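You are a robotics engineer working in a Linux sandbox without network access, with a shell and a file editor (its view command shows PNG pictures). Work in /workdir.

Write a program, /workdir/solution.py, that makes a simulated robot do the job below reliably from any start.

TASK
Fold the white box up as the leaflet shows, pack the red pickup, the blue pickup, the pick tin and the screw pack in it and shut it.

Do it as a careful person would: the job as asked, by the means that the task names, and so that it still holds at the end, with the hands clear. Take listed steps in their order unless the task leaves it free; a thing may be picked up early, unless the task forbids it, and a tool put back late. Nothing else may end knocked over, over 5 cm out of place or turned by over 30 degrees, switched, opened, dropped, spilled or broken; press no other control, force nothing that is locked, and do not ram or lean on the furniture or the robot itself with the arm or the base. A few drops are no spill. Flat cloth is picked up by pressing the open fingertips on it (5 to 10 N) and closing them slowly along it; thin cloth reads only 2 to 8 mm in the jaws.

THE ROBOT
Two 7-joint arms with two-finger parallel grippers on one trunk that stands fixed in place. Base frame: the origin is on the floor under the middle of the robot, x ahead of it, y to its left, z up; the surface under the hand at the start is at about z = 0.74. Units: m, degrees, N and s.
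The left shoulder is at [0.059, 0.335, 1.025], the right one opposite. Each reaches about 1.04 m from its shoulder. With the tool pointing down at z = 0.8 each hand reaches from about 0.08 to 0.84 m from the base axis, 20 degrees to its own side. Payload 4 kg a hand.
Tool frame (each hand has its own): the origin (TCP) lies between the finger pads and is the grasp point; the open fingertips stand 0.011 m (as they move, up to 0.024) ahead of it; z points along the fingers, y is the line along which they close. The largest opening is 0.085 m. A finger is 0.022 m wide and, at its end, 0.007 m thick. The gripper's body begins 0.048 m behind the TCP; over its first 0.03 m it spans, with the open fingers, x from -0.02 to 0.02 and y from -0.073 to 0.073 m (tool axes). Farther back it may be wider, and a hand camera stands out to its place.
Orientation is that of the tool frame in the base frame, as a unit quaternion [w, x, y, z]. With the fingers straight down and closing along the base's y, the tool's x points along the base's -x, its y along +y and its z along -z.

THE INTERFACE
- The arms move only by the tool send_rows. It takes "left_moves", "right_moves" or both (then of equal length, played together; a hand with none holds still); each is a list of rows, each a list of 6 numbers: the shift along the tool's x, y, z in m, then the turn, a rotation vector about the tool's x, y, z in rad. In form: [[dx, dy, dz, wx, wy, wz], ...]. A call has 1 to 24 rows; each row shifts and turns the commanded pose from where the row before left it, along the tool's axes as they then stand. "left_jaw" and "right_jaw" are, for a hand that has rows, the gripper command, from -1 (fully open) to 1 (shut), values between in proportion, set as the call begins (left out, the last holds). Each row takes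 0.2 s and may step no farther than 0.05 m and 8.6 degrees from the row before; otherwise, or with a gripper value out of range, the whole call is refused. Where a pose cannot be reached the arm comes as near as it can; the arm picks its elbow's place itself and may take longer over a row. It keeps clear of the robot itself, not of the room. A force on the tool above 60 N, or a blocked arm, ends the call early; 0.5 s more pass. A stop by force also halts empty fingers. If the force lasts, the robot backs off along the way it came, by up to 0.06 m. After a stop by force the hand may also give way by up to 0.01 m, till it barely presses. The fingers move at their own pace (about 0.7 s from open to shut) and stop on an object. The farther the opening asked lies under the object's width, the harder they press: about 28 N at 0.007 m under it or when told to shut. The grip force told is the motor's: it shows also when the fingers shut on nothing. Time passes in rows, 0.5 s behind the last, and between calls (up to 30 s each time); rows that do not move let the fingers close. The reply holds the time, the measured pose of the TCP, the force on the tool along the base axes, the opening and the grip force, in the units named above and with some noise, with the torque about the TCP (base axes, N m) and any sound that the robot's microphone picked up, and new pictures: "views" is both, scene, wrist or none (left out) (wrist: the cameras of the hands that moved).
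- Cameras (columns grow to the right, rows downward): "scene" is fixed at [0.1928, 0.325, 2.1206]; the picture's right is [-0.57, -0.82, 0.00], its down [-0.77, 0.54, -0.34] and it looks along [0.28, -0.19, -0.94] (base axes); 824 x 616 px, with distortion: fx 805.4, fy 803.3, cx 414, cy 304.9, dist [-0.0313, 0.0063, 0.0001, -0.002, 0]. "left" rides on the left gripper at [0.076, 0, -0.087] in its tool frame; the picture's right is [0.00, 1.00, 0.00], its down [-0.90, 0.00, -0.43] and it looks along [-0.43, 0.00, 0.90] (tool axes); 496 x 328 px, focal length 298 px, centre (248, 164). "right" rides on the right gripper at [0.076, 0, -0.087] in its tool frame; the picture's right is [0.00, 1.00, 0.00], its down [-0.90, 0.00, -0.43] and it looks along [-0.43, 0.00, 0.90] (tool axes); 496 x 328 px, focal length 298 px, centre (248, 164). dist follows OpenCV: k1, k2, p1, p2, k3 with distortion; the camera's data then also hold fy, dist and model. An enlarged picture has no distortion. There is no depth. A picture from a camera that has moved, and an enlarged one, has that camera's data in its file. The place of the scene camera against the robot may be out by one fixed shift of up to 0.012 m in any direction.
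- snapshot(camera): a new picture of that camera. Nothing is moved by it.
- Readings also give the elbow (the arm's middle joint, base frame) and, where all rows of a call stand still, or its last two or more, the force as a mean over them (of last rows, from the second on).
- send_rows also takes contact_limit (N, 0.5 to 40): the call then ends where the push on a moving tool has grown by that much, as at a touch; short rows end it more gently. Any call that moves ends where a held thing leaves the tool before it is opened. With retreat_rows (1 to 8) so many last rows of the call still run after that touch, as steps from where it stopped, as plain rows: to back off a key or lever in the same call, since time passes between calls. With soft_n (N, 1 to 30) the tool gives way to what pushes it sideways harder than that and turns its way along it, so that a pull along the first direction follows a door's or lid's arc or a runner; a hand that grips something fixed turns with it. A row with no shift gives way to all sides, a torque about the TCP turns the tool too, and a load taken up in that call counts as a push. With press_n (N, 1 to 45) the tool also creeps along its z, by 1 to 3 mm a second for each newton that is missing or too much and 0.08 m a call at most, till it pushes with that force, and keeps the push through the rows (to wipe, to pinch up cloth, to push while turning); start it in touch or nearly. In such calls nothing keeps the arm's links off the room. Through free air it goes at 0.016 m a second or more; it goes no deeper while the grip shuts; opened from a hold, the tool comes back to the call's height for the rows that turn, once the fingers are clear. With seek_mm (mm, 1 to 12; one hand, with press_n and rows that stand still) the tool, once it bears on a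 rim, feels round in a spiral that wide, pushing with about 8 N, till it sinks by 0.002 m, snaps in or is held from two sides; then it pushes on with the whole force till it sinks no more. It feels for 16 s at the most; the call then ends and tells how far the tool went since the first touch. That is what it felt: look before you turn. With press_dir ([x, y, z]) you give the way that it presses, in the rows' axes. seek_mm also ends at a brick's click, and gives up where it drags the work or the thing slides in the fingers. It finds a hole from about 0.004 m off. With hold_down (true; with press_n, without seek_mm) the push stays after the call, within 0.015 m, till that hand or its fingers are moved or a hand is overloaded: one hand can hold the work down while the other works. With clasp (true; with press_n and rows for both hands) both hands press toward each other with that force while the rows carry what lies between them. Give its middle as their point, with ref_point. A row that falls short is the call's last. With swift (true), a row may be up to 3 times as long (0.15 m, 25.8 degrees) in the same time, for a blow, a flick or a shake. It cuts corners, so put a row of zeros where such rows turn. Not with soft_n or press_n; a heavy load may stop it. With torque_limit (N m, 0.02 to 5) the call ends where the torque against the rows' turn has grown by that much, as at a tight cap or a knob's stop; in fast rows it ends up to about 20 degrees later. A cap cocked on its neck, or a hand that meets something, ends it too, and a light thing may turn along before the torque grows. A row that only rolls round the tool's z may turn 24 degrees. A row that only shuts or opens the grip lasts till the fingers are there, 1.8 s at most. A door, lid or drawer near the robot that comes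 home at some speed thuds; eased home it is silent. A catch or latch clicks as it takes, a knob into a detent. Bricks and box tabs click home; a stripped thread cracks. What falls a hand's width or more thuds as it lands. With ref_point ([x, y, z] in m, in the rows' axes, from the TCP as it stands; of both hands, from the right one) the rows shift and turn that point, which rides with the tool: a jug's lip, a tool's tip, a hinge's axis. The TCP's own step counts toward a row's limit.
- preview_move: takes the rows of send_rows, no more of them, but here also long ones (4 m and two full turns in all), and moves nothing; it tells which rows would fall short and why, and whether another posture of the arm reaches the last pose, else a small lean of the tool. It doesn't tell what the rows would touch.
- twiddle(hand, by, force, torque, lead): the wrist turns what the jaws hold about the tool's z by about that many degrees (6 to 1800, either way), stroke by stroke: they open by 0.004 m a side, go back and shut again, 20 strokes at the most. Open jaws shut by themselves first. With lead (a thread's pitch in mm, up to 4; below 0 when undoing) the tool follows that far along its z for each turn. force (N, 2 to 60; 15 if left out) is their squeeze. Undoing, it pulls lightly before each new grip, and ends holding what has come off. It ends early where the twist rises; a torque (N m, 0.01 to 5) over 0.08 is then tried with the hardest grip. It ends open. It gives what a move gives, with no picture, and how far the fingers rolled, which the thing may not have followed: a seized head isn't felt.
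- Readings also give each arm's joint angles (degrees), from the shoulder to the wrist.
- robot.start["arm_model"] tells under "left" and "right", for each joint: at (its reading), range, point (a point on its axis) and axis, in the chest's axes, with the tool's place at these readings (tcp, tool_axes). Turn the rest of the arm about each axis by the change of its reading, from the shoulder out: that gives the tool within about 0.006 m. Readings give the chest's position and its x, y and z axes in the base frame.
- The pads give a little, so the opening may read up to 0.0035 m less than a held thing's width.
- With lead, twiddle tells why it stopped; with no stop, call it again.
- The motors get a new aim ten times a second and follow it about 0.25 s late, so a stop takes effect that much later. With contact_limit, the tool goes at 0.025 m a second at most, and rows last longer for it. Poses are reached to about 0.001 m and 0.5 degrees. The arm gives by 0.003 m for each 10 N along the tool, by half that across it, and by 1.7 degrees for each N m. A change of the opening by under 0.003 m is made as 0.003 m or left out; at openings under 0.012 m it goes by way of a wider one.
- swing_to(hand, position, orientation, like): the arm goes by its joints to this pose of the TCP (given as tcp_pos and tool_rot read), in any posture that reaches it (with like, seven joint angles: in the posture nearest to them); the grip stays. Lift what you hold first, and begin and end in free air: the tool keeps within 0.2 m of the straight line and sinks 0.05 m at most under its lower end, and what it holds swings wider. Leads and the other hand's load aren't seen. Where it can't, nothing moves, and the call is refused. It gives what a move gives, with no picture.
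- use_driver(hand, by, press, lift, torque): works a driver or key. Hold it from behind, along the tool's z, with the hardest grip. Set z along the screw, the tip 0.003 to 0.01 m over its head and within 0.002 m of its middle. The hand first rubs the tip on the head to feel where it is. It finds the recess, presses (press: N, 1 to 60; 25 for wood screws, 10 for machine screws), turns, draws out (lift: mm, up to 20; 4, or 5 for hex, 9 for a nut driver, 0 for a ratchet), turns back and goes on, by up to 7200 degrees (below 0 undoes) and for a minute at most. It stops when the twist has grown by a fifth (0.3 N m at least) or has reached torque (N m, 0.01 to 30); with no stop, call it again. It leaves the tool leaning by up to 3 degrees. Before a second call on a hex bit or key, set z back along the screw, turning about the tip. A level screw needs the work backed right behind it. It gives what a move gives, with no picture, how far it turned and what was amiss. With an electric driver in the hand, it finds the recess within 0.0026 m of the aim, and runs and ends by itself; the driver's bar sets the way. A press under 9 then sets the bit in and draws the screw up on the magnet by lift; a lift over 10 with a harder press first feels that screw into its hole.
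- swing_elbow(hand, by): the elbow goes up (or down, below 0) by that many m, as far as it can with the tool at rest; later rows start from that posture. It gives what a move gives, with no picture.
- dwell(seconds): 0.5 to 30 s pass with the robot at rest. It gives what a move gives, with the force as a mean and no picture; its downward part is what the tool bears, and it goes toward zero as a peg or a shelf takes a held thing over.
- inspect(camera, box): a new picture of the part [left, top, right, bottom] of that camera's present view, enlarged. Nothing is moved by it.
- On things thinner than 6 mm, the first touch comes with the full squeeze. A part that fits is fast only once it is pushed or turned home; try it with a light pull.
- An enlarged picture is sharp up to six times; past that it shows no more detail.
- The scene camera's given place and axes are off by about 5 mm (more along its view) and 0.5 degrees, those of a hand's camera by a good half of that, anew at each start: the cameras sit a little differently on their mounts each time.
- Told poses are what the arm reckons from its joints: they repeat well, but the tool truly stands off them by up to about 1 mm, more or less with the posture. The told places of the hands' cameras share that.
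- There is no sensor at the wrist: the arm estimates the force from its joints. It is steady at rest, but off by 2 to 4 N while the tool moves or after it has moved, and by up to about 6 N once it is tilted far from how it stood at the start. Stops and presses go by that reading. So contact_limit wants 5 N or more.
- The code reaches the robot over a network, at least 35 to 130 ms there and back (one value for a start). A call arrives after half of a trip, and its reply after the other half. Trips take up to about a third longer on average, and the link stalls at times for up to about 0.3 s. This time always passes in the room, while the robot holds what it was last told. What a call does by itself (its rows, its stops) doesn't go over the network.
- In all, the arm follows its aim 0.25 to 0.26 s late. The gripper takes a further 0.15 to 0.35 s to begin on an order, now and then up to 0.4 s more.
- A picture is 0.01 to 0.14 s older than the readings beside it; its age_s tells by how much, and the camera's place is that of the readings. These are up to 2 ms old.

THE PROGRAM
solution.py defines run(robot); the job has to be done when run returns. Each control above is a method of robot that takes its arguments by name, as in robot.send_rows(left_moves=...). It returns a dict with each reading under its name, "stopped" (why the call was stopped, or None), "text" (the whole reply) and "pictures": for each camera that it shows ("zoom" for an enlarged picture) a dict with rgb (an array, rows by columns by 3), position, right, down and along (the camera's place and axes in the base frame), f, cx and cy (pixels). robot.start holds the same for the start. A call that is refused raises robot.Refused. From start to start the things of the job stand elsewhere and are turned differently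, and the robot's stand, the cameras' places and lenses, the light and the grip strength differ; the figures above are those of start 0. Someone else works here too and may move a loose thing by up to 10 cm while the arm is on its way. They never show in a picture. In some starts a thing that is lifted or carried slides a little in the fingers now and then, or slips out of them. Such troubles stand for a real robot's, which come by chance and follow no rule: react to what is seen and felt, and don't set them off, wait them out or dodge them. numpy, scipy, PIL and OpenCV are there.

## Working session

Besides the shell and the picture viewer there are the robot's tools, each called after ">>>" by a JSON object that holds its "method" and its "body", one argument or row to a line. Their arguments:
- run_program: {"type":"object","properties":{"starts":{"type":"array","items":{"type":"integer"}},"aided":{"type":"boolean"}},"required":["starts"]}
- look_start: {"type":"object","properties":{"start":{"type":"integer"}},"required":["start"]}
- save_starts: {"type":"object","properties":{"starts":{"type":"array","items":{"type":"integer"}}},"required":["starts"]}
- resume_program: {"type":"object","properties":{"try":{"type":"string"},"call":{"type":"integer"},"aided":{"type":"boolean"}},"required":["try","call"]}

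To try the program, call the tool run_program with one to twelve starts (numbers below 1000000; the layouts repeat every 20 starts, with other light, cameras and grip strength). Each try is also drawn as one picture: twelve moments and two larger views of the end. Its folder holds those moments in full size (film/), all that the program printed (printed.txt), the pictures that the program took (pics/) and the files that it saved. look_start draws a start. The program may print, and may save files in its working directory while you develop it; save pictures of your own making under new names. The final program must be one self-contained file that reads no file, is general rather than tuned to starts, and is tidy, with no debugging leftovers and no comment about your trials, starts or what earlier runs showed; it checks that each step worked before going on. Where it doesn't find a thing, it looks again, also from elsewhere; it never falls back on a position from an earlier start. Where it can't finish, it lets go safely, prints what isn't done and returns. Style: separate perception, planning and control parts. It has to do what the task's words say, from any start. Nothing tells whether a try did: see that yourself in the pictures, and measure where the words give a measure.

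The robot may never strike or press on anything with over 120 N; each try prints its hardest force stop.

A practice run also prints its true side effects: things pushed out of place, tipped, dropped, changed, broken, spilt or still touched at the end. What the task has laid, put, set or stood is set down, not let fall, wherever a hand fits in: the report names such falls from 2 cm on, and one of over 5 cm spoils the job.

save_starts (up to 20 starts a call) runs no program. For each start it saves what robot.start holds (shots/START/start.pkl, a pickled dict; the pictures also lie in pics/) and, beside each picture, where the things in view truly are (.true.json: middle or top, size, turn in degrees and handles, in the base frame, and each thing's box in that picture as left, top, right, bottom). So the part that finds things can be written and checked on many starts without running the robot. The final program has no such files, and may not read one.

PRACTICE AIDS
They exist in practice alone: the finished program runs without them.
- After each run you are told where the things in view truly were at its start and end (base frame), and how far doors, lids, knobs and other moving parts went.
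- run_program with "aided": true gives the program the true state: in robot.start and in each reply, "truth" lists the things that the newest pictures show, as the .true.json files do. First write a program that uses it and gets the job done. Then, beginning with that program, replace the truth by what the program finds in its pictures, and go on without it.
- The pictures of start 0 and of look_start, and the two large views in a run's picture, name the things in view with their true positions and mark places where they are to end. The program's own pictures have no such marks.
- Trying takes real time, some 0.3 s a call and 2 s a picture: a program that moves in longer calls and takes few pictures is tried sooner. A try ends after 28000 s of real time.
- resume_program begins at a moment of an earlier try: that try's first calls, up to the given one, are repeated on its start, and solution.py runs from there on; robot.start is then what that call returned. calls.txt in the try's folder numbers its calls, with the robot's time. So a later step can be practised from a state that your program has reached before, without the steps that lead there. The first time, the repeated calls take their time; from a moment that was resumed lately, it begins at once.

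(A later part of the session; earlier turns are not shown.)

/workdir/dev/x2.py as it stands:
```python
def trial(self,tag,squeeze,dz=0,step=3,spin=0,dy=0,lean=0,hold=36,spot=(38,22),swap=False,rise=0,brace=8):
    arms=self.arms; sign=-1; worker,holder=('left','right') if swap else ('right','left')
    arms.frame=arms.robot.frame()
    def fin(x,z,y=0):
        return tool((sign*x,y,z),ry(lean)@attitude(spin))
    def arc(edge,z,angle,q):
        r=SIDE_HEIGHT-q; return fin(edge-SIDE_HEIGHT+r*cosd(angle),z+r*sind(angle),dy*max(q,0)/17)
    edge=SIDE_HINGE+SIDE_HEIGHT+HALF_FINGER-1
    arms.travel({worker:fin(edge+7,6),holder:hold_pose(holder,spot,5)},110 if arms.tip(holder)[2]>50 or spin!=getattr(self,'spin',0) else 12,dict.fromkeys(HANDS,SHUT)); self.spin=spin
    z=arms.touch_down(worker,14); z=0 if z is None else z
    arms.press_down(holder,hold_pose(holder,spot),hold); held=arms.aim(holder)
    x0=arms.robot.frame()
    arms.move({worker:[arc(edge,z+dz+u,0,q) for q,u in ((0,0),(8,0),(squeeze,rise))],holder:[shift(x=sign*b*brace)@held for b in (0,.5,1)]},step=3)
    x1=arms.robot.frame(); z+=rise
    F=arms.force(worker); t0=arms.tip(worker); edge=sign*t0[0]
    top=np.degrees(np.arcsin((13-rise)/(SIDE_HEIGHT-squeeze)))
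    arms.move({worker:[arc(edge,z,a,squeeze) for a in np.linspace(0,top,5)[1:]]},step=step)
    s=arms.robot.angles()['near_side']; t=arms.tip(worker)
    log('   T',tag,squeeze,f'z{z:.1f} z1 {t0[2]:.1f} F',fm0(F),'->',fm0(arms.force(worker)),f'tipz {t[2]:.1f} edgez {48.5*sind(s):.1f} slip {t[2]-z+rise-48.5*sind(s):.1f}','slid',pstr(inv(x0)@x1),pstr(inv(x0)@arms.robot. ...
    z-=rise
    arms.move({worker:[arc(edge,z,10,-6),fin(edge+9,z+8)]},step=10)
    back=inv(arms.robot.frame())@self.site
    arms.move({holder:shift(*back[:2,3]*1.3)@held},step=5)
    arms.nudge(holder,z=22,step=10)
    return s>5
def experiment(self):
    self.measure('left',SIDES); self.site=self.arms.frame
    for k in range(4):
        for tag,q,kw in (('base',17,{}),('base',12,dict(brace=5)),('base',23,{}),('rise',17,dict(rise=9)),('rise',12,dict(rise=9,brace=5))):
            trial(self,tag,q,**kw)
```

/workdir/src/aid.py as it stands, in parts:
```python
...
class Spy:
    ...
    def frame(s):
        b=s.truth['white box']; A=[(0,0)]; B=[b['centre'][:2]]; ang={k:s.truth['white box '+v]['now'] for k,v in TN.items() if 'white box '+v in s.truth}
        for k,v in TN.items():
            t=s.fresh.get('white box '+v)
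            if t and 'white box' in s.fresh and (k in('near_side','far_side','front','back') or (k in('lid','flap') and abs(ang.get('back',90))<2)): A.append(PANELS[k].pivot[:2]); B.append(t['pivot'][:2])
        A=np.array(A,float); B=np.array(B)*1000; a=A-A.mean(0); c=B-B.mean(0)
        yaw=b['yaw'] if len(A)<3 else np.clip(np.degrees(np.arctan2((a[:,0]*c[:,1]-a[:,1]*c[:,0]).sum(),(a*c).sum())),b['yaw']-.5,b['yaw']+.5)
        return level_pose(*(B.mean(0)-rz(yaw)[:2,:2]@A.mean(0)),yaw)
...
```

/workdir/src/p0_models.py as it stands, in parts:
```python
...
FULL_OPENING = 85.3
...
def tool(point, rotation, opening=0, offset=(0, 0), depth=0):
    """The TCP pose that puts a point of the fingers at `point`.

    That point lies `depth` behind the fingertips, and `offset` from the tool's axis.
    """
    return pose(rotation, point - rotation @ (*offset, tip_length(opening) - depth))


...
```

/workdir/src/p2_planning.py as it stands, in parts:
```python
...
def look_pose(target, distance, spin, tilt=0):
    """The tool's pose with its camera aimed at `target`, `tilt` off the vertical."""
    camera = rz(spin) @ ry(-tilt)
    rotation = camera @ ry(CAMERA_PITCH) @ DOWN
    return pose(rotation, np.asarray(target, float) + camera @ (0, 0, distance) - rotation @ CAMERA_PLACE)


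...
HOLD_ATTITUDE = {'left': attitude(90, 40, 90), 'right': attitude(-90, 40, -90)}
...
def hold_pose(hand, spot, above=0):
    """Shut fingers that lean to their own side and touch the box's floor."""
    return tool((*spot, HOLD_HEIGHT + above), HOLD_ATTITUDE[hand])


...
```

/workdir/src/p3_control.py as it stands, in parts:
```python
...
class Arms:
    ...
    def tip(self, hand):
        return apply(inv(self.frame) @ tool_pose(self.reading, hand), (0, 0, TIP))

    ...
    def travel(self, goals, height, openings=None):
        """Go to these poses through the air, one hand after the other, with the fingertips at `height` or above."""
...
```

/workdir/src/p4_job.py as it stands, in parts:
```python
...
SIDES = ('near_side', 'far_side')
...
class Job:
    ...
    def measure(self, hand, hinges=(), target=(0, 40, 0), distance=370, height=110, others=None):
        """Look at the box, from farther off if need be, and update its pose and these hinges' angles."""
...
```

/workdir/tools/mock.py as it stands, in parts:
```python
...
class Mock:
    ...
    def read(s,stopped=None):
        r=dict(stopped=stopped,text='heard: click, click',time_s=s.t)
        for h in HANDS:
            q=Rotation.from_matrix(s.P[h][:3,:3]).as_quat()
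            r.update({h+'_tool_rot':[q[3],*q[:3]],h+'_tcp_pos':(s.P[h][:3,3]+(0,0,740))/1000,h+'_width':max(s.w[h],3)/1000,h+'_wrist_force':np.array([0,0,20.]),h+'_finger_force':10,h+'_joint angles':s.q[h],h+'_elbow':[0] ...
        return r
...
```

>>> {"method": "resume_program", "body": {
  "try": "081_start44",
  "call": 72,
  "aided": true
}}

```text
start 44: the program ran to its end; ended at 514 s after 245 calls; force stops 0; side effects: none; picture: runs/084_start44/film.png
truly, at the start (base frame, m): white box middle [0.397, 0.057, 0.741], turned -8.0 degrees; red pickup middle [0.342, -0.267, 0.75], turned -172.0 degrees; white box inside top [0.398, 0.059, 0.743], turned -8.0 degrees; blue pickup middle [0.539, -0.16, 0.75], turned 22.0 degrees; pick tin middle [0.442, -0.179, 0.749], turned 175.0 degrees; screw pack middle [0.543, -0.259, 0.749], turned -70.0 degrees; box leaflet middle [0.711, 0.131, 0.873], turned -90.0 degrees; white box right back ear middle [0.521, 0.14, 0.741], turned to 0.0 degrees (shut 90.0, open 0.0); white box right lid wing middle [0.526, 0.239, 0.741], turned to 0.0 degrees (shut 90.0, open 0.0); white box right side middle [0.507, 0.041, 0.741], turned to 0.0 degrees (shut 90.0, open 0.0); white box back wall middle [0.412, 0.157, 0.741], turned to -0.0 degrees (shut 90.0, open 0.0); jack socket middle [0.595, -0.39, 0.755], turned -96.0 degrees; control pot middle [0.529, -0.39, 0.756], turned -85.0 degrees; white box lid middle [0.426, 0.251, 0.741], turned to 0.0 degrees (shut 90.0, open 0.0); bare control plate middle [0.57, -0.55, 0.758], turned -90.0 degrees; control pot middle [0.459, -0.388, 0.756], turned -102.0 degrees
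truly, at the end (base frame, m): white box middle [0.407, 0.067, 0.742], turned 19.0 degrees; white box inside top [0.406, 0.069, 0.743], turned 19.0 degrees; blue pickup middle [0.539, -0.16, 0.75], turned 22.0 degrees; pick tin middle [0.442, -0.179, 0.749], turned 175.0 degrees; screw pack middle [0.543, -0.259, 0.749], turned -70.0 degrees; white box left side middle [0.302, 0.032, 0.742], turned to 0.0 degrees (shut 90.0, open 0.0); white box back wall middle [0.374, 0.163, 0.742], turned to -0.0 degrees (shut 90.0, open 0.0); white box right side middle [0.511, 0.103, 0.742], turned to 0.1 degrees (shut 90.0, open 0.0); white box right back ear middle [0.479, 0.198, 0.742], turned to 0.1 degrees (shut 90.0, open 0.0); white box left back ear middle [0.27, 0.127, 0.742], turned to 0.1 degrees (shut 90.0, open 0.0); white box left front ear middle [0.335, -0.065, 0.742], turned to 0.1 degrees (shut 90.0, open 0.0); white box front wall middle [0.439, -0.028, 0.742], turned to 0.1 degrees (shut 90.0, open 0.0); white box right front ear middle [0.544, 0.006, 0.742], turned to 0.1 degrees (shut 90.0, open 0.0); white box lid middle [0.343, 0.253, 0.742], turned to -0.0 degrees (shut 90.0, open 0.0); white box wall top middle [0.448, -0.054, 0.742], turned to 0.1 degrees (shut 90.0, open 0.0); white box right lid wing middle [0.437, 0.288, 0.742], turned to 0.0 degrees (shut 90.0, open 0.0)
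truly, parts that move: white box right back ear turns from 90 (shut) to 0 (open) degrees: 0 at the start, 0 to 0.1 on the way, 0.1 at the end; white box right lid wing turns from 90 (shut) to 0 (open) degrees: 0 at the start, 0 to 0 on the way, 0 at the end; white box right side turns from 90 (shut) to 0 (open) degrees: 0 at the start, 0 to 0.1 on the way, 0.1 at the end; white box back wall turns from 90 (shut) to 0 (open) degrees: -0 at the start, -0 to 0.1 on the way, -0 at the end; white box lid turns from 90 (shut) to 0 (open) degrees: 0 at the start, -0.1 to 0 on the way, -0 at the end; white box wall top turns from 90 (shut) to 0 (open) degrees: 0.2 at the start, 0.1 to 0.2 on the way, 0.1 at the end; white box front wall turns from 90 (shut) to 0 (open) degrees: -0 at the start, -0 to 0.2 on the way, 0.1 at the end; white box inner wall turns from 90 (shut) to 0 (open) degrees: -0 at the start, -0 to -0 on the way, -0 at the end
DONE
```

```bash
cd /workdir && grep -E "   T|FAIL|SAY" $(ls -d runs/084*)/log.txt | sort -s -k2,3 | cut -c1-200
```

```text
   T base 12 z-0.1 z1 0.3 F [-16 -2 2] -> [-16 -3 -2] tipz 10.3 edgez 10.3 slip 0.1 slid [1.0 -0.2 0.1] [2.3 -0.8 0.4]
   T base 12 z-0.1 z1 0.0 F [-19 -2 2] -> [-16 -3 -3] tipz 10.2 edgez 10.1 slip 0.2 slid [1.1 -0.6 0.4] [2.5 -0.8 0.6]
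   T base 12 z-0.2 z1 0.1 F [-18 -1 3] -> [-17 -5 -2] tipz 9.4 edgez 9.3 slip 0.3 slid [1.8 -0.6 0.1] [3.4 -1.4 0.6]
   T base 12 z-0.1 z1 0.2 F [-19 -2 4] -> [-18 -4 -2] tipz 10.1 edgez 9.7 slip 0.5 slid [1.5 -0.4 0.2] [3.6 -1.0 0.6]
   T base 17 z-0.1 z1 0.1 F [-19 -2 2] -> [-20 -3 -1] tipz 10.6 edgez 10.7 slip 0.1 slid [3.3 0.0 0.3] [5.7 0.1 1.0]
   T base 17 z0.0 z1 0.3 F [-21 -5 3] -> [-20 -4 -3] tipz 10.0 edgez 10.2 slip -0.2 slid [2.0 -0.5 0.1] [4.6 -0.6 0.7]
   T base 17 z-0.3 z1 0.2 F [-24 -5 5] -> [-24 -3 -2] tipz 9.2 edgez 9.1 slip 0.4 slid [2.6 -0.7 0.5] [5.7 -1.0 0.9]
   T base 17 z-0.2 z1 0.1 F [-23 -3 5] -> [-23 -5 -1] tipz 8.9 edgez 8.9 slip 0.2 slid [2.3 -0.9 0.2] [5.4 -1.3 0.7]
   T base 23 z-0.1 z1 0.1 F [-23 -3 3] -> [-26 -6 -1] tipz 9.6 edgez 9.5 slip 0.2 slid [6.8 0.8 0.9] [12.7 1.1 1.8]
   T base 23 z-0.2 z1 0.0 F [-25 -3 5] -> [-22 -6 0] tipz 8.6 edgez 8.3 slip 0.5 slid [7.0 -0.3 0.9] [15.3 0.9 2.2]
   T base 23 z-0.2 z1 0.3 F [-25 -6 7] -> [-25 -6 0] tipz 8.9 edgez 8.8 slip 0.4 slid [7.3 -0.4 0.8] [14.5 0.0 1.7]
   T base 23 z-0.1 z1 0.3 F [-24 -4 8] -> [-25 -5 -1] tipz 8.7 edgez 8.4 slip 0.4 slid [9.5 -0.4 0.8] [17.6 -0.2 2.0]
   T rise 12 z8.8 z1 6.5 F [-13 -4 -1] -> [-15 -3 -1] tipz 10.0 edgez 10.1 slip 0.1 slid [1.6 -0.7 0.5] [2.3 -0.8 0.5]
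   T rise 12 z8.7 z1 6.4 F [-17 -5 -3] -> [-16 -4 -4] tipz 9.7 edgez 9.5 slip 0.5 slid [1.8 -0.7 0.6] [2.5 -0.8 0.7]
   T rise 12 z9.0 z1 6.0 F [-14 -2 -2] -> [-16 -3 -3] tipz 10.0 edgez 10.0 slip 0.0 slid [2.4 -1.0 0.8] [3.3 -1.3 0.9]
   T rise 12 z8.9 z1 6.3 F [-16 -6 -3] -> [-17 -5 -4] tipz 9.2 edgez 9.7 slip -0.4 slid [2.9 -1.2 0.7] [3.3 -1.5 0.9]
   T rise 17 z8.7 z1 6.3 F [-20 -4 -3] -> [-23 -5 -2] tipz 9.9 edgez 9.8 slip 0.5 slid [3.9 -0.8 1.0] [4.4 -0.8 1.1]
   T rise 17 z8.8 z1 6.1 F [-19 -4 -2] -> [-21 -4 -0] tipz 9.5 edgez 9.1 slip 0.6 slid [3.7 -1.1 0.9] [5.0 -1.1 1.2]
   T rise 17 z9.1 z1 5.5 F [-20 -4 -1] -> [-23 -5 -1] tipz 9.3 edgez 9.0 slip 0.2 slid [4.0 -0.9 1.2] [5.0 -1.1 1.2]
   T rise 17 z8.9 z1 5.0 F [-23 -4 -0] -> [-1 -2 -1] tipz 13.0 edgez 0.7 slip 12.4 slid [3.7 -1.5 1.0] [6.9 -1.5 1.6]
```

```bash
cd /workdir && grep -E "^(76|77|81|99|104) " runs/081_start44/log.txt | cut -c1-220; grep -E "trial" runs/084_start44/log.txt | sed -n 1,12p | cut -c1-220; python3 - <<'E'
s=open('dev/x2.py').read()
s=s.replace("110 if arms.tip(holder)[2]>50 or spin!=getattr(self,'spin',0) else 12","110 if arms.tip(holder)[2]>50 else 12")
s=s.replace("spot=(38,22)","spot=(38,22)")
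s=s[:s.index("    for k in range(4)")]+"""    for k in range(2):
        for spin in (-1,1,-2,2,-4,4,-10,10):
            trial(self,f'spin{spin}',17,rise=9,spin=spin)
"""
open('dev/x2.py','w').write(s)
E
./mk truth from=081.44:2 exp=dev/x2.py last=2
```

```text
76 fold_side:1723 r [-152.0 -0.7 6.5] e[0 -1 -1] F[1 -1 -0] w0 s454 J10,34,125 
77 fold_side:1724 r [-151.8 -0.7 -0.2] e[0 -1 0] F[-1 -1 -1] w0 s453 J9,33,125 STOP  row 7 (right hand):  changed by as much as was asked; the commanded p
81 fold_side:1730 r [-127.7 -0.9 8.8] e[0 -1 0] F[-1 -2 -3] w0 s465 J9,35,127 | l [40.4 22.0 9.4] e[10 0 16] F[10 3 29] w0 s388 J-9,36,159 E0.35 
99 fold_side:1723 r [-151.9 -0.7 7.4] e[0 -1 -1] F[0 -2 -3] w0 s452 J7,33,124 
104 fold_side:1730 r [-125.2 -0.9 8.3] e[-0 -1 -0] F[1 -0 -2] w0 s465 J7,35,128 | l [41.4 22.5 9.3] e[11 1 15] F[12 3 30] w0 s387 J-9,35,160 E0.35 
79 trial:2280 l [37.4 22.3 14.2] e[-1 0 -0] F[0 1 1] w0 s391 J-7,-72,37,155 E0.34 
80 trial:2280 r [-151.7 -1.0 4.6] e[0 -1 -1] F[-1 -2 -1] w0 s453 J9,-10,33,125 
81 trial:2281 r [-152.1 -1.0 -0.1] e[-0 -1 0] F[1 -2 1] w0 s452 J8,-10,32,125 STOP  row 5 (right hand):  changed by as much as was asked; the commanded p
82 trial:2282 l [38.2 22.5 9.6] e[0 0 8] F[-3 6 20] w0 s392 J-8,-73,36,156 E0.35 
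83 trial:2282 l [38.2 22.4 9.5] e[0 0 15] F[-5 8 33] w0 s393 J-8,-74,36,157 E0.35 
84 trial:2282 l [38.3 22.3 9.5] e[0 0 16] F[-5 9 38] w0 s393 J-8,-74,37,157 E0.35 
85 trial:2284 r [-143.4 -2.1 0.1] e[-15 -2 0] F[-19 -2 2] w0 s463 J7,-10,35,127 | l [40.2 22.8 9.3] e[10 1 16] F[9 4 32] w0 s385 J-9,-76,35,160 E0.35 
86 trial:2288 r [-139.3 -2.8 10.6] e[-16 -3 -2] F[-20 -3 -1] w0 s466 J7,-10,37,127  ns=13
87 trial:2292 r [-152.3 -1.0 7.8] e[0 -1 -0] F[2 -2 -2] w0 s453 J8,-9,33,124  ns=0
88 trial:2294 l [41.3 23.1 9.5] e[11 1 16] F[8 5 33] w0 s385 J-9,-76,35,160 E0.35 
89 trial:2295 l [31.0 22.5 15.6] e[1 0 0] F[1 1 1] w0 s384 J-8,-73,36,156 E0.35 
90 trial:2280 r [-151.6 -0.8 5.8] e[0 -1 -0] F[0 -2 -2] w0 s450 J7,-8,33,124 
resume 081_start44 call 72
```

>>> {"method": "resume_program", "body": {
  "try": "081_start44",
  "call": 72,
  "aided": true
}}

```text
start 44: the program ran to its end; ended at 440 s after 197 calls; force stops 0; side effects: none; picture: runs/085_start44/film.png
truly, at the start (base frame, m): white box middle [0.397, 0.057, 0.741], turned -8.0 degrees; red pickup middle [0.342, -0.267, 0.75], turned -172.0 degrees; white box inside top [0.398, 0.059, 0.743], turned -8.0 degrees; blue pickup middle [0.539, -0.16, 0.75], turned 22.0 degrees; pick tin middle [0.442, -0.179, 0.749], turned 175.0 degrees; screw pack middle [0.543, -0.259, 0.749], turned -70.0 degrees; box leaflet middle [0.711, 0.131, 0.873], turned -90.0 degrees; white box right back ear middle [0.521, 0.14, 0.741], turned to 0.0 degrees (shut 90.0, open 0.0); white box right lid wing middle [0.526, 0.239, 0.741], turned to 0.0 degrees (shut 90.0, open 0.0); white box right side middle [0.507, 0.041, 0.741], turned to 0.0 degrees (shut 90.0, open 0.0); white box back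 wall middle [0.412, 0.157, 0.741], turned to -0.0 degrees (shut 90.0, open 0.0); jack socket middle [0.595, -0.39, 0.755], turned -96.0 degrees; control pot middle [0.529, -0.39, 0.756], turned -85.0 degrees; white box lid middle [0.426, 0.251, 0.741], turned to 0.0 degrees (shut 90.0, open 0.0); bare control plate middle [0.57, -0.55, 0.758], turned -90.0 degrees; control pot middle [0.459, -0.388, 0.756], turned -102.0 degrees
truly, at the end (base frame, m): white box middle [0.407, 0.068, 0.741], turned 12.0 degrees; white box inside top [0.407, 0.07, 0.743], turned 12.0 degrees; blue pickup middle [0.539, -0.16, 0.75], turned 22.0 degrees; pick tin middle [0.442, -0.179, 0.749], turned 175.0 degrees; screw pack middle [0.543, -0.259, 0.749], turned -70.0 degrees; white box left side middle [0.299, 0.045, 0.742], turned to 0.0 degrees (shut 90.0, open 0.0); white box back wall middle [0.386, 0.167, 0.742], turned to 0.0 degrees (shut 90.0, open 0.0); white box right side middle [0.515, 0.091, 0.742], turned to 0.0 degrees (shut 90.0, open 0.0); white box right back ear middle [0.494, 0.189, 0.742], turned to 0.1 degrees (shut 90.0, open 0.0); white box left back ear middle [0.278, 0.143, 0.742], turned to 0.0 degrees (shut 90.0, open 0.0); white box left front ear middle [0.32, -0.055, 0.742], turned to 0.0 degrees (shut 90.0, open 0.0); white box front wall middle [0.428, -0.031, 0.742], turned to 0.1 degrees (shut 90.0, open 0.0); white box right front ear middle [0.537, -0.009, 0.742], turned to 0.0 degrees (shut 90.0, open 0.0); white box lid middle [0.366, 0.26, 0.742], turned to -0.0 degrees (shut 90.0, open 0.0); white box wall top middle [0.434, -0.057, 0.742], turned to 0.1 degrees (shut 90.0, open 0.0); white box right lid wing middle [0.464, 0.284, 0.742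], turned to 0.0 degrees (shut 90.0, open 0.0)
truly, parts that move: white box right back ear turns from 90 (shut) to 0 (open) degrees: 0 at the start, 0 to 0.1 on the way, 0.1 at the end; white box right lid wing turns from 90 (shut) to 0 (open) degrees: 0 at the start, 0 to 0 on the way, 0 at the end; white box right side turns from 90 (shut) to 0 (open) degrees: 0 at the start, 0 to 0 on the way, 0 at the end; white box back wall turns from 90 (shut) to 0 (open) degrees: -0 at the start, -0 to 0.1 on the way, 0 at the end; white box lid turns from 90 (shut) to 0 (open) degrees: 0 at the start, -0.1 to 0 on the way, -0 at the end; white box wall top turns from 90 (shut) to 0 (open) degrees: 0.2 at the start, 0.1 to 0.2 on the way, 0.1 at the end; white box front wall turns from 90 (shut) to 0 (open) degrees: -0 at the start, -0 to 0.1 on the way, 0.1 at the end; white box inner wall turns from 90 (shut) to 0 (open) degrees: -0 at the start, -0 to -0 on the way, -0 at the end
DONE
```

```bash
cd /workdir && grep -E "   T|FAIL|SAY" $(ls -d runs/085*)/log.txt | sort -s -k2,3 | cut -c1-200
```

```text
   T spin-1 17 z8.8 z1 6.0 F [-17 -3 -2] -> [-21 -4 -2] tipz 10.3 edgez 9.4 slip 1.1 slid [3.5 -0.8 1.0] [3.9 -0.6 1.0]
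   T spin-1 17 z8.9 z1 5.6 F [-19 -5 -2] -> [-20 -5 -3] tipz 10.3 edgez 9.9 slip 0.5 slid [2.0 -0.8 0.6] [2.3 -1.0 0.7]
   T spin-10 17 z8.9 z1 6.1 F [-20 -4 -2] -> [-21 -4 -1] tipz 10.2 edgez 10.1 slip 0.2 slid [3.0 -0.7 0.5] [3.6 -0.8 0.3]
   T spin-10 17 z8.7 z1 6.3 F [-19 -3 -2] -> [-19 -5 -1] tipz 9.5 edgez 9.0 slip 0.8 slid [2.7 -1.0 0.4] [3.9 -1.0 0.7]
   T spin-2 17 z8.8 z1 5.9 F [-18 -3 -2] -> [-19 -3 0] tipz 9.9 edgez 10.0 slip 0.1 slid [2.1 -0.4 0.3] [2.8 -0.5 0.4]
   T spin-2 17 z8.7 z1 6.1 F [-19 -4 -1] -> [-20 -5 -2] tipz 9.1 edgez 8.8 slip 0.6 slid [3.2 -0.9 0.8] [4.4 -1.0 0.9]
   T spin-4 17 z8.8 z1 6.2 F [-19 -1 -2] -> [-21 -3 -0] tipz 10.6 edgez 10.1 slip 0.7 slid [2.7 -0.9 0.8] [3.2 -1.0 0.8]
   T spin-4 17 z8.7 z1 5.8 F [-18 -4 -1] -> [-18 -5 0] tipz 9.9 edgez 9.7 slip 0.5 slid [2.8 -0.7 0.6] [4.0 -1.1 1.1]
   T spin1 17 z9.0 z1 6.2 F [-19 -5 -2] -> [-22 -5 -1] tipz 9.6 edgez 9.7 slip -0.1 slid [2.5 -0.8 0.6] [3.7 -0.9 0.6]
   T spin1 17 z8.8 z1 5.9 F [-16 -2 -2] -> [-18 -2 -2] tipz 9.7 edgez 9.5 slip 0.4 slid [2.5 -1.1 0.7] [2.8 -1.3 0.8]
   T spin10 17 z8.8 z1 6.2 F [-19 -5 -2] -> [-19 -3 -1] tipz 9.8 edgez 9.7 slip 0.3 slid [2.1 -1.0 0.6] [3.0 -0.9 0.8]
   T spin10 17 z8.9 z1 5.5 F [-18 -4 -2] -> [-17 -5 -1] tipz 9.9 edgez 9.7 slip 0.3 slid [2.0 -1.2 0.5] [2.6 -1.1 0.7]
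   T spin2 17 z8.7 z1 6.4 F [-19 -1 -1] -> [-21 -3 -0] tipz 10.1 edgez 10.2 slip 0.2 slid [2.9 -0.9 0.8] [3.7 -0.9 0.7]
   T spin2 17 z8.6 z1 5.6 F [-18 -3 -2] -> [-19 -4 -2] tipz 9.9 edgez 9.6 slip 0.7 slid [2.2 -0.4 0.7] [3.4 -0.6 0.8]
   T spin4 17 z8.6 z1 5.7 F [-19 -4 -2] -> [-20 -5 -2] tipz 9.8 edgez 9.5 slip 0.7 slid [3.0 -0.5 0.9] [3.7 -0.3 1.1]
   T spin4 17 z8.9 z1 5.7 F [-20 -4 -3] -> [-22 -5 -2] tipz 9.6 edgez 9.3 slip 0.5 slid [1.8 -0.8 0.8] [2.4 -0.9 0.9]
```

```bash
cd /workdir && python3 - <<'E'
s=open('dev/x2.py').read()
s=s.replace("brace=8):","brace=8,high=False,seen=False):")
s=s.replace("    arms.frame=arms.robot.frame()\n","""    if high: self.measure('left', SIDES, others={'right': tool((-35, -150, 110), HOLD_ATTITUDE['right'])})
    if not seen: arms.frame=arms.robot.frame()
""")
s=s.replace("fin(edge+7,6),holder:hold_pose(holder,spot,5)","fin(edge+7,8 if high else 6),holder:hold_pose(holder,spot,8 if high else 5)")
s=s[:s.index("    self.measure('left',SIDES); self.site")]+"""    self.site=self.arms.frame
    for k,(high,seen) in enumerate(((1,1),(1,1),(1,0),(1,0),(0,0),(0,0),(1,1),(1,1),(1,0),(1,0))):
        trial(self,f'{k} high{high} seen{seen}',17,rise=9,high=high,seen=seen)
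"""
open('dev/x2.py','w').write(s)
E
./mk from=081.44:2 exp=dev/x2.py last=2
```

```text
resume 081_start44 call 72
```

>>> {"method": "resume_program", "body": {
  "try": "081_start44",
  "call": 72,
  "aided": true
}}

```text
start 44: the program ran to its end; ended at 603 s after 182 calls; force stops 0; side effects: none; picture: runs/086_start44/film.png
truly, at the start (base frame, m): white box middle [0.397, 0.057, 0.741], turned -8.0 degrees; red pickup middle [0.342, -0.267, 0.75], turned -172.0 degrees; white box inside top [0.398, 0.059, 0.743], turned -8.0 degrees; blue pickup middle [0.539, -0.16, 0.75], turned 22.0 degrees; pick tin middle [0.442, -0.179, 0.749], turned 175.0 degrees; screw pack middle [0.543, -0.259, 0.749], turned -70.0 degrees; box leaflet middle [0.711, 0.131, 0.873], turned -90.0 degrees; white box right back ear middle [0.521, 0.14, 0.741], turned to 0.0 degrees (shut 90.0, open 0.0); white box right lid wing middle [0.526, 0.239, 0.741], turned to 0.0 degrees (shut 90.0, open 0.0); white box right side middle [0.507, 0.041, 0.741], turned to 0.0 degrees (shut 90.0, open 0.0); white box back wall middle [0.412, 0.157, 0.741], turned to -0.0 degrees (shut 90.0, open 0.0); jack socket middle [0.595, -0.39, 0.755], turned -96.0 degrees; control pot middle [0.529, -0.39, 0.756], turned -85.0 degrees; white box lid middle [0.426, 0.251, 0.741], turned to 0.0 degrees (shut 90.0, open 0.0); bare control plate middle [0.57, -0.55, 0.758], turned -90.0 degrees; control pot middle [0.459, -0.388, 0.756], turned -102.0 degrees
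truly, at the end (base frame, m): white box middle [0.408, 0.067, 0.741], turned 9.0 degrees; white box inside top [0.407, 0.069, 0.743], turned 9.0 degrees; blue pickup middle [0.539, -0.16, 0.75], turned 22.0 degrees; pick tin middle [0.442, -0.179, 0.749], turned 175.0 degrees; screw pack middle [0.543, -0.259, 0.749], turned -70.0 degrees; white box left side middle [0.298, 0.05, 0.742], turned to 0.0 degrees (shut 90.0, open 0.0); white box back wall middle [0.393, 0.167, 0.742], turned to 0.0 degrees (shut 90.0, open 0.0); white box right side middle [0.517, 0.083, 0.742], turned to 0.0 degrees (shut 90.0, open 0.0); white box right back ear middle [0.502, 0.182, 0.742], turned to 0.1 degrees (shut 90.0, open 0.0); white box left back ear middle [0.284, 0.149, 0.742], turned to 0.0 degrees (shut 90.0, open 0.0); white box left front ear middle [0.314, -0.051, 0.742], turned to 0.0 degrees (shut 90.0, open 0.0); white box front wall middle [0.423, -0.033, 0.742], turned to 0.1 degrees (shut 90.0, open 0.0); white box right front ear middle [0.532, -0.018, 0.742], turned to 0.0 degrees (shut 90.0, open 0.0); white box lid middle [0.378, 0.261, 0.742], turned to -0.0 degrees (shut 90.0, open 0.0); white box wall top middle [0.427, -0.06, 0.742], turned to 0.1 degrees (shut 90.0, open 0.0); white box right lid wing middle [0.477, 0.279, 0.742], turned to 0.0 degrees (shut 90.0, open 0.0)
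truly, parts that move: white box right back ear turns from 90 (shut) to 0 (open) degrees: 0 at the start, 0 to 0.1 on the way, 0.1 at the end; white box right lid wing turns from 90 (shut) to 0 (open) degrees: 0 at the start, 0 to 0 on the way, 0 at the end; white box right side turns from 90 (shut) to 0 (open) degrees: 0 at the start, 0 to 0 on the way, 0 at the end; white box back wall turns from 90 (shut) to 0 (open) degrees: -0 at the start, -0 to 0.1 on the way, 0 at the end; white box lid turns from 90 (shut) to 0 (open) degrees: 0 at the start, -0.1 to 0 on the way, -0 at the end; white box wall top turns from 90 (shut) to 0 (open) degrees: 0.2 at the start, 0.1 to 0.2 on the way, 0.1 at the end; white box front wall turns from 90 (shut) to 0 (open) degrees: -0 at the start, -0 to 0.1 on the way, 0.1 at the end; white box inner wall turns from 90 (shut) to 0 (open) degrees: -0 at the start, -0 to -0 on the way, -0 at the end
DONE
```

```bash
cd /workdir && grep -E "   T|FAIL|SAY" $(ls -d runs/086*)/log.txt | cut -c1-200
```

```text
   T 0 high1 seen1 17 z8.7 z1 5.8 F [-18 -4 -3] -> [-20 -4 -2] tipz 9.6 edgez 8.8 slip 1.1 slid [3.9 -0.6 1.0] [4.6 -0.6 1.1]
   T 1 high1 seen1 17 z8.9 z1 6.2 F [-19 -3 -3] -> [-19 -3 -2] tipz 10.6 edgez 10.6 slip 0.1 slid [3.2 -0.3 0.9] [4.2 -0.5 0.9]
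   T 2 high1 seen0 17 z8.9 z1 9.1 F [-1 -2 -3] -> [1 -1 -4] tipz 13.3 edgez 0.7 slip 12.7 slid [4.2 -1.2 1.0] [3.5 -1.2 1.1]
   T 3 high1 seen0 17 z8.7 z1 6.5 F [-19 -0 0] -> [-0 -2 -1] tipz 13.5 edgez 0.6 slip 13.2 slid [4.0 -0.8 1.0] [3.8 -0.8 0.9]
   T 4 high0 seen0 17 z8.7 z1 6.0 F [-19 -3 -2] -> [-21 -3 -2] tipz 9.3 edgez 9.8 slip -0.2 slid [2.3 -0.6 0.4] [3.0 -0.8 0.6]
   T 5 high0 seen0 17 z8.9 z1 5.6 F [-18 -3 -2] -> [-20 -4 -2] tipz 9.6 edgez 8.8 slip 0.9 slid [3.4 -0.6 0.7] [4.3 -0.5 0.8]
   T 6 high1 seen1 17 z8.9 z1 6.4 F [-17 -4 -2] -> [-18 -4 0] tipz 10.3 edgez 10.0 slip 0.4 slid [3.4 -0.6 0.7] [4.4 -0.5 0.7]
   T 7 high1 seen1 17 z8.7 z1 5.5 F [-21 -3 -1] -> [-23 -3 -1] tipz 9.6 edgez 9.6 slip 0.3 slid [3.0 -1.1 0.7] [3.7 -1.2 0.8]
   T 8 high1 seen0 17 z8.9 z1 5.5 F [-20 -4 -3] -> [2 -3 -0] tipz 12.4 edgez 0.4 slip 12.1 slid [2.6 -1.3 0.6] [4.8 -1.2 1.1]
   T 9 high1 seen0 17 z8.8 z1 6.0 F [-18 -5 -2] -> [-19 -6 -3] tipz 9.9 edgez 9.9 slip 0.2 slid [2.7 -1.0 0.8] [3.0 -0.9 0.8]
```

```bash
cd /workdir && python3 - <<'E'
s=open('dev/x2.py').read()
s=s.replace("if high: self.measure('left', SIDES, others={'right': tool((-35, -150, 110), HOLD_ATTITUDE['right'])})","if high: arms.travel({'left':look_pose((0,40,0),370,180),'right': tool((-35, -150, 110), HOLD_ATTITUDE['right'])},110,{'left':FULL_OPENING})")
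s=s.replace("np.arcsin((13-rise)/","np.arcsin((15-rise)/").replace("np.linspace(0,top,5)","np.linspace(0,top,6)")
s=s[:s.index("    self.site=self.arms.frame")]+"""    self.measure('left',SIDES); self.site=self.arms.frame
    for k in range(7):
        for tag,q,kw in (('base',17,{}),('base',12,dict(brace=5)),('slow',12,dict(brace=5,step=1.5)),('deep',12,dict(brace=5,dz=-1.5))):
            trial(self,tag,q,high=True,**kw)
"""
s=s.replace("spot=(38,22)","spot=(38,8)")
open('dev/x2.py','w').write(s)
E
./mk truth from=081.44:2 exp=dev/x2.py last=2
```

```text
resume 081_start44 call 72
```

>>> {"method": "resume_program", "body": {
  "try": "081_start44",
  "call": 72,
  "aided": true
}}

```text
start 44: the program ran to its end; ended at 1619 s after 506 calls; force stops 0; side effects: none; picture: runs/087_start44/film.png
truly, at the start (base frame, m): white box middle [0.397, 0.057, 0.741], turned -8.0 degrees; red pickup middle [0.342, -0.267, 0.75], turned -172.0 degrees; white box inside top [0.398, 0.059, 0.743], turned -8.0 degrees; blue pickup middle [0.539, -0.16, 0.75], turned 22.0 degrees; pick tin middle [0.442, -0.179, 0.749], turned 175.0 degrees; screw pack middle [0.543, -0.259, 0.749], turned -70.0 degrees; box leaflet middle [0.711, 0.131, 0.873], turned -90.0 degrees; white box right back ear middle [0.521, 0.14, 0.741], turned to 0.0 degrees (shut 90.0, open 0.0); white box right lid wing middle [0.526, 0.239, 0.741], turned to 0.0 degrees (shut 90.0, open 0.0); white box right side middle [0.507, 0.041, 0.741], turned to 0.0 degrees (shut 90.0, open 0.0); white box back wall middle [0.412, 0.157, 0.741], turned to -0.0 degrees (shut 90.0, open 0.0); jack socket middle [0.595, -0.39, 0.755], turned -96.0 degrees; control pot middle [0.529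, -0.39, 0.756], turned -85.0 degrees; white box lid middle [0.426, 0.251, 0.741], turned to 0.0 degrees (shut 90.0, open 0.0); bare control plate middle [0.57, -0.55, 0.758], turned -90.0 degrees; control pot middle [0.459, -0.388, 0.756], turned -102.0 degrees
truly, at the end (base frame, m): white box middle [0.408, 0.067, 0.742], turned 2.0 degrees; white box inside top [0.408, 0.069, 0.743], turned 2.0 degrees; blue pickup middle [0.539, -0.16, 0.75], turned 22.0 degrees; pick tin middle [0.442, -0.179, 0.749], turned 175.0 degrees; screw pack middle [0.543, -0.259, 0.749], turned -70.0 degrees; white box left side middle [0.3, 0.064, 0.752], turned to 26.6 degrees (shut 90.0, open 0.0); white box right side middle [0.519, 0.071, 0.742], turned to 0.0 degrees (shut 90.0, open 0.0); white box back wall middle [0.405, 0.168, 0.742], turned to -0.0 degrees (shut 90.0, open 0.0); white box left back ear middle [0.297, 0.164, 0.752], turned to 0.0 degrees (shut 90.0, open 0.0); white box right back ear middle [0.515, 0.171, 0.742], turned to 0.1 degrees (shut 90.0, open 0.0); white box left front ear middle [0.304, -0.039, 0.752], turned to 0.0 degrees (shut 90.0, open 0.0); white box front wall middle [0.411, -0.033, 0.742], turned to 0.1 degrees (shut 90.0, open 0.0); white box right front ear middle [0.522, -0.031, 0.742], turned to 0.0 degrees (shut 90.0, open 0.0); white box wall top middle [0.412, -0.061, 0.742], turned to 0.1 degrees (shut 90.0, open 0.0); white box lid middle [0.402, 0.263, 0.741], turned to 0.0 degrees (shut 90.0, open 0.0); white box inner wall middle [0.413, -0.088, 0.742], turned to -0.0 degrees (shut 90.0, open 0.0)
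truly, parts that move: white box right back ear turns from 90 (shut) to 0 (open) degrees: 0 at the start, 0 to 0.1 on the way, 0.1 at the end; white box right lid wing turns from 90 (shut) to 0 (open) degrees: 0 at the start, 0 to 0 on the way, 0 at the end; white box right side turns from 90 (shut) to 0 (open) degrees: 0 at the start, 0 to 0 on the way, 0 at the end; white box back wall turns from 90 (shut) to 0 (open) degrees: -0 at the start, -0 to -0 on the way, -0 at the end; white box lid turns from 90 (shut) to 0 (open) degrees: 0 at the start, 0 to 0 on the way, 0 at the end; white box wall top turns from 90 (shut) to 0 (open) degrees: 0.2 at the start, 0.1 to 0.2 on the way, 0.1 at the end; white box front wall turns from 90 (shut) to 0 (open) degrees: -0 at the start, -0 to 0.1 on the way, 0.1 at the end; white box inner wall turns from 90 (shut) to 0 (open) degrees: -0 at the start, -0 to -0 on the way, -0 at the end
DONE
```

```bash
cd /workdir && d=$(ls -d runs/*_start44 | tail -1); echo $d; grep -E "   T|FAIL|SAY" $d/log.txt | sort -s -k2,3 | cut -c1-200
```

```text
runs/087_start44
   T base 12 z-0.1 z1 0.1 F [-15 -2 2] -> [-15 -2 -2] tipz 13.0 edgez 14.1 slip -1.0 slid [1.7 -0.2 0.2] [2.6 -0.3 0.3]
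   T base 12 z-0.3 z1 -0.1 F [-16 -3 1] -> [-16 -2 0] tipz 13.1 edgez 17.7 slip -4.3 slid [1.0 -0.2 -0.1] [1.6 -0.2 -0.1]
   T base 12 z-0.4 z1 0.0 F [-15 -1 2] -> [-11 -2 2] tipz 14.4 edgez 22.8 slip -8.0 slid [0.0 0.0 0.0] [0.6 -0.2 -0.1]
   T base 12 z-0.2 z1 0.3 F [-16 -3 3] -> [-12 -2 4] tipz 14.6 edgez 26.1 slip -11.3 slid [0.1 -0.2 -0.1] [0.2 -0.2 -0.2]
   T base 12 z-0.3 z1 0.5 F [-14 -3 2] -> [-12 -3 2] tipz 15.3 edgez 29.1 slip -13.5 slid [0.3 -0.0 -0.1] [0.3 -0.0 -0.1]
   T base 12 z-0.3 z1 0.9 F [-12 1 2] -> [-7 -3 -1] tipz 15.6 edgez 34.5 slip -18.6 slid [0.0 0.0 0.0] [0.1 -0.2 -0.1]
   T base 12 z0.2 z1 0.9 F [-11 -2 4] -> [-1 -2 -2] tipz 13.5 edgez 37.9 slip -24.6 slid [0.2 -0.0 0.0] [0.2 -0.2 0.0]
   T base 17 z-0.1 z1 -0.1 F [-20 -2 1] -> [-24 -3 -1] tipz 12.9 edgez 13.2 slip -0.2 slid [2.8 -0.5 0.4] [3.7 -0.5 0.5]
   T base 17 z-0.3 z1 -0.1 F [-21 -1 2] -> [-19 -2 -0] tipz 13.6 edgez 17.1 slip -3.2 slid [3.8 -0.2 0.2] [6.6 -0.0 0.6]
   T base 17 z-0.3 z1 0.1 F [-22 -2 3] -> [-18 -3 3] tipz 14.5 edgez 22.2 slip -7.4 slid [2.0 -0.0 -0.0] [4.1 -0.3 0.4]
   T base 17 z-0.1 z1 0.0 F [-19 -2 4] -> [-19 -4 5] tipz 16.1 edgez 26.9 slip -10.7 slid [2.2 0.1 0.2] [2.9 0.1 0.3]
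   T base 17 z-0.3 z1 0.5 F [-20 -3 4] -> [-18 -4 6] tipz 17.1 edgez 29.7 slip -12.3 slid [1.9 0.3 0.3] [2.3 0.3 0.3]
   T base 17 z-0.4 z1 0.4 F [-17 -3 3] -> [-8 -1 3] tipz 17.1 edgez 37.3 slip -19.8 slid [2.3 0.1 0.4] [2.5 0.1 0.4]
   T base 17 z-0.2 z1 1.6 F [-20 -5 5] -> [-3 -2 -3] tipz 13.3 edgez 40.9 slip -27.4 slid [0.1 -0.0 -0.2] [0.5 -0.0 0.0]
   T deep 12 z-0.2 z1 -0.1 F [-18 -3 6] -> [-14 -3 -2] tipz 12.5 edgez 15.7 slip -3.0 slid [0.0 -0.3 0.1] [1.8 -1.0 0.5]
   T deep 12 z-0.1 z1 0.0 F [-18 -3 8] -> [-15 -2 1] tipz 13.6 edgez 20.5 slip -6.8 slid [0.2 -0.0 -0.2] [1.0 -0.7 0.1]
   T deep 12 z-0.3 z1 0.0 F [-16 -1 6] -> [-11 -3 2] tipz 14.4 edgez 24.9 slip -10.2 slid [-0.0 -0.2 -0.0] [1.4 -0.7 0.3]
   T deep 12 z0.0 z1 0.0 F [-14 -2 5] -> [-9 -2 2] tipz 14.6 edgez 27.4 slip -12.8 slid [0.3 -0.0 -0.1] [0.3 -0.2 0.0]
   T deep 12 z-0.1 z1 0.0 F [-16 -3 5] -> [-8 -3 -0] tipz 15.0 edgez 29.9 slip -14.8 slid [-0.1 -0.2 -0.1] [0.1 -0.2 -0.1]
   T deep 12 z0.0 z1 -0.2 F [-13 -3 6] -> [-8 -3 1] tipz 15.0 edgez 34.1 slip -19.1 slid [-0.1 -0.3 -0.1] [0.1 -0.5 -0.2]
   T deep 12 z-0.3 z1 -0.1 F [-10 -1 6] -> [-2 -1 -4] tipz 13.3 edgez 38.4 slip -24.8 slid [-0.0 -0.2 0.0] [0.3 -0.3 -0.0]
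   T slow 12 z0.0 z1 0.0 F [-17 -2 3] -> [-15 -2 -4] tipz 13.1 edgez 14.8 slip -1.7 slid [0.6 -0.2 -0.2] [1.4 -0.5 0.2]
   T slow 12 z-0.3 z1 0.1 F [-16 -3 4] -> [-15 -4 1] tipz 13.2 edgez 19.0 slip -5.4 slid [2.0 -0.7 0.1] [2.4 -0.7 0.3]
   T slow 12 z-0.3 z1 0.0 F [-15 -3 2] -> [-13 -4 -0] tipz 13.8 edgez 23.1 slip -9.0 slid [1.2 -0.4 0.0] [1.5 -0.4 -0.0]
   T slow 12 z0.0 z1 0.3 F [-12 -1 2] -> [-8 -1 1] tipz 14.8 edgez 27.0 slip -12.2 slid [0.4 -0.2 0.3] [0.7 -0.2 0.2]
   T slow 12 z-0.3 z1 0.7 F [-15 -1 3] -> [-9 -3 1] tipz 15.1 edgez 29.1 slip -13.7 slid [0.0 -0.2 0.1] [0.3 -0.2 0.0]
   T slow 12 z0.0 z1 1.1 F [-11 -1 3] -> [-7 -2 3] tipz 15.2 edgez 34.1 slip -18.9 slid [0.2 -0.0 0.0] [0.5 -0.0 0.0]
   T slow 12 z-0.2 z1 0.9 F [-11 -1 2] -> [-0 -0 -4] tipz 13.5 edgez 38.0 slip -24.3 slid [0.1 -0.0 -0.2] [0.1 -0.0 -0.2]
```

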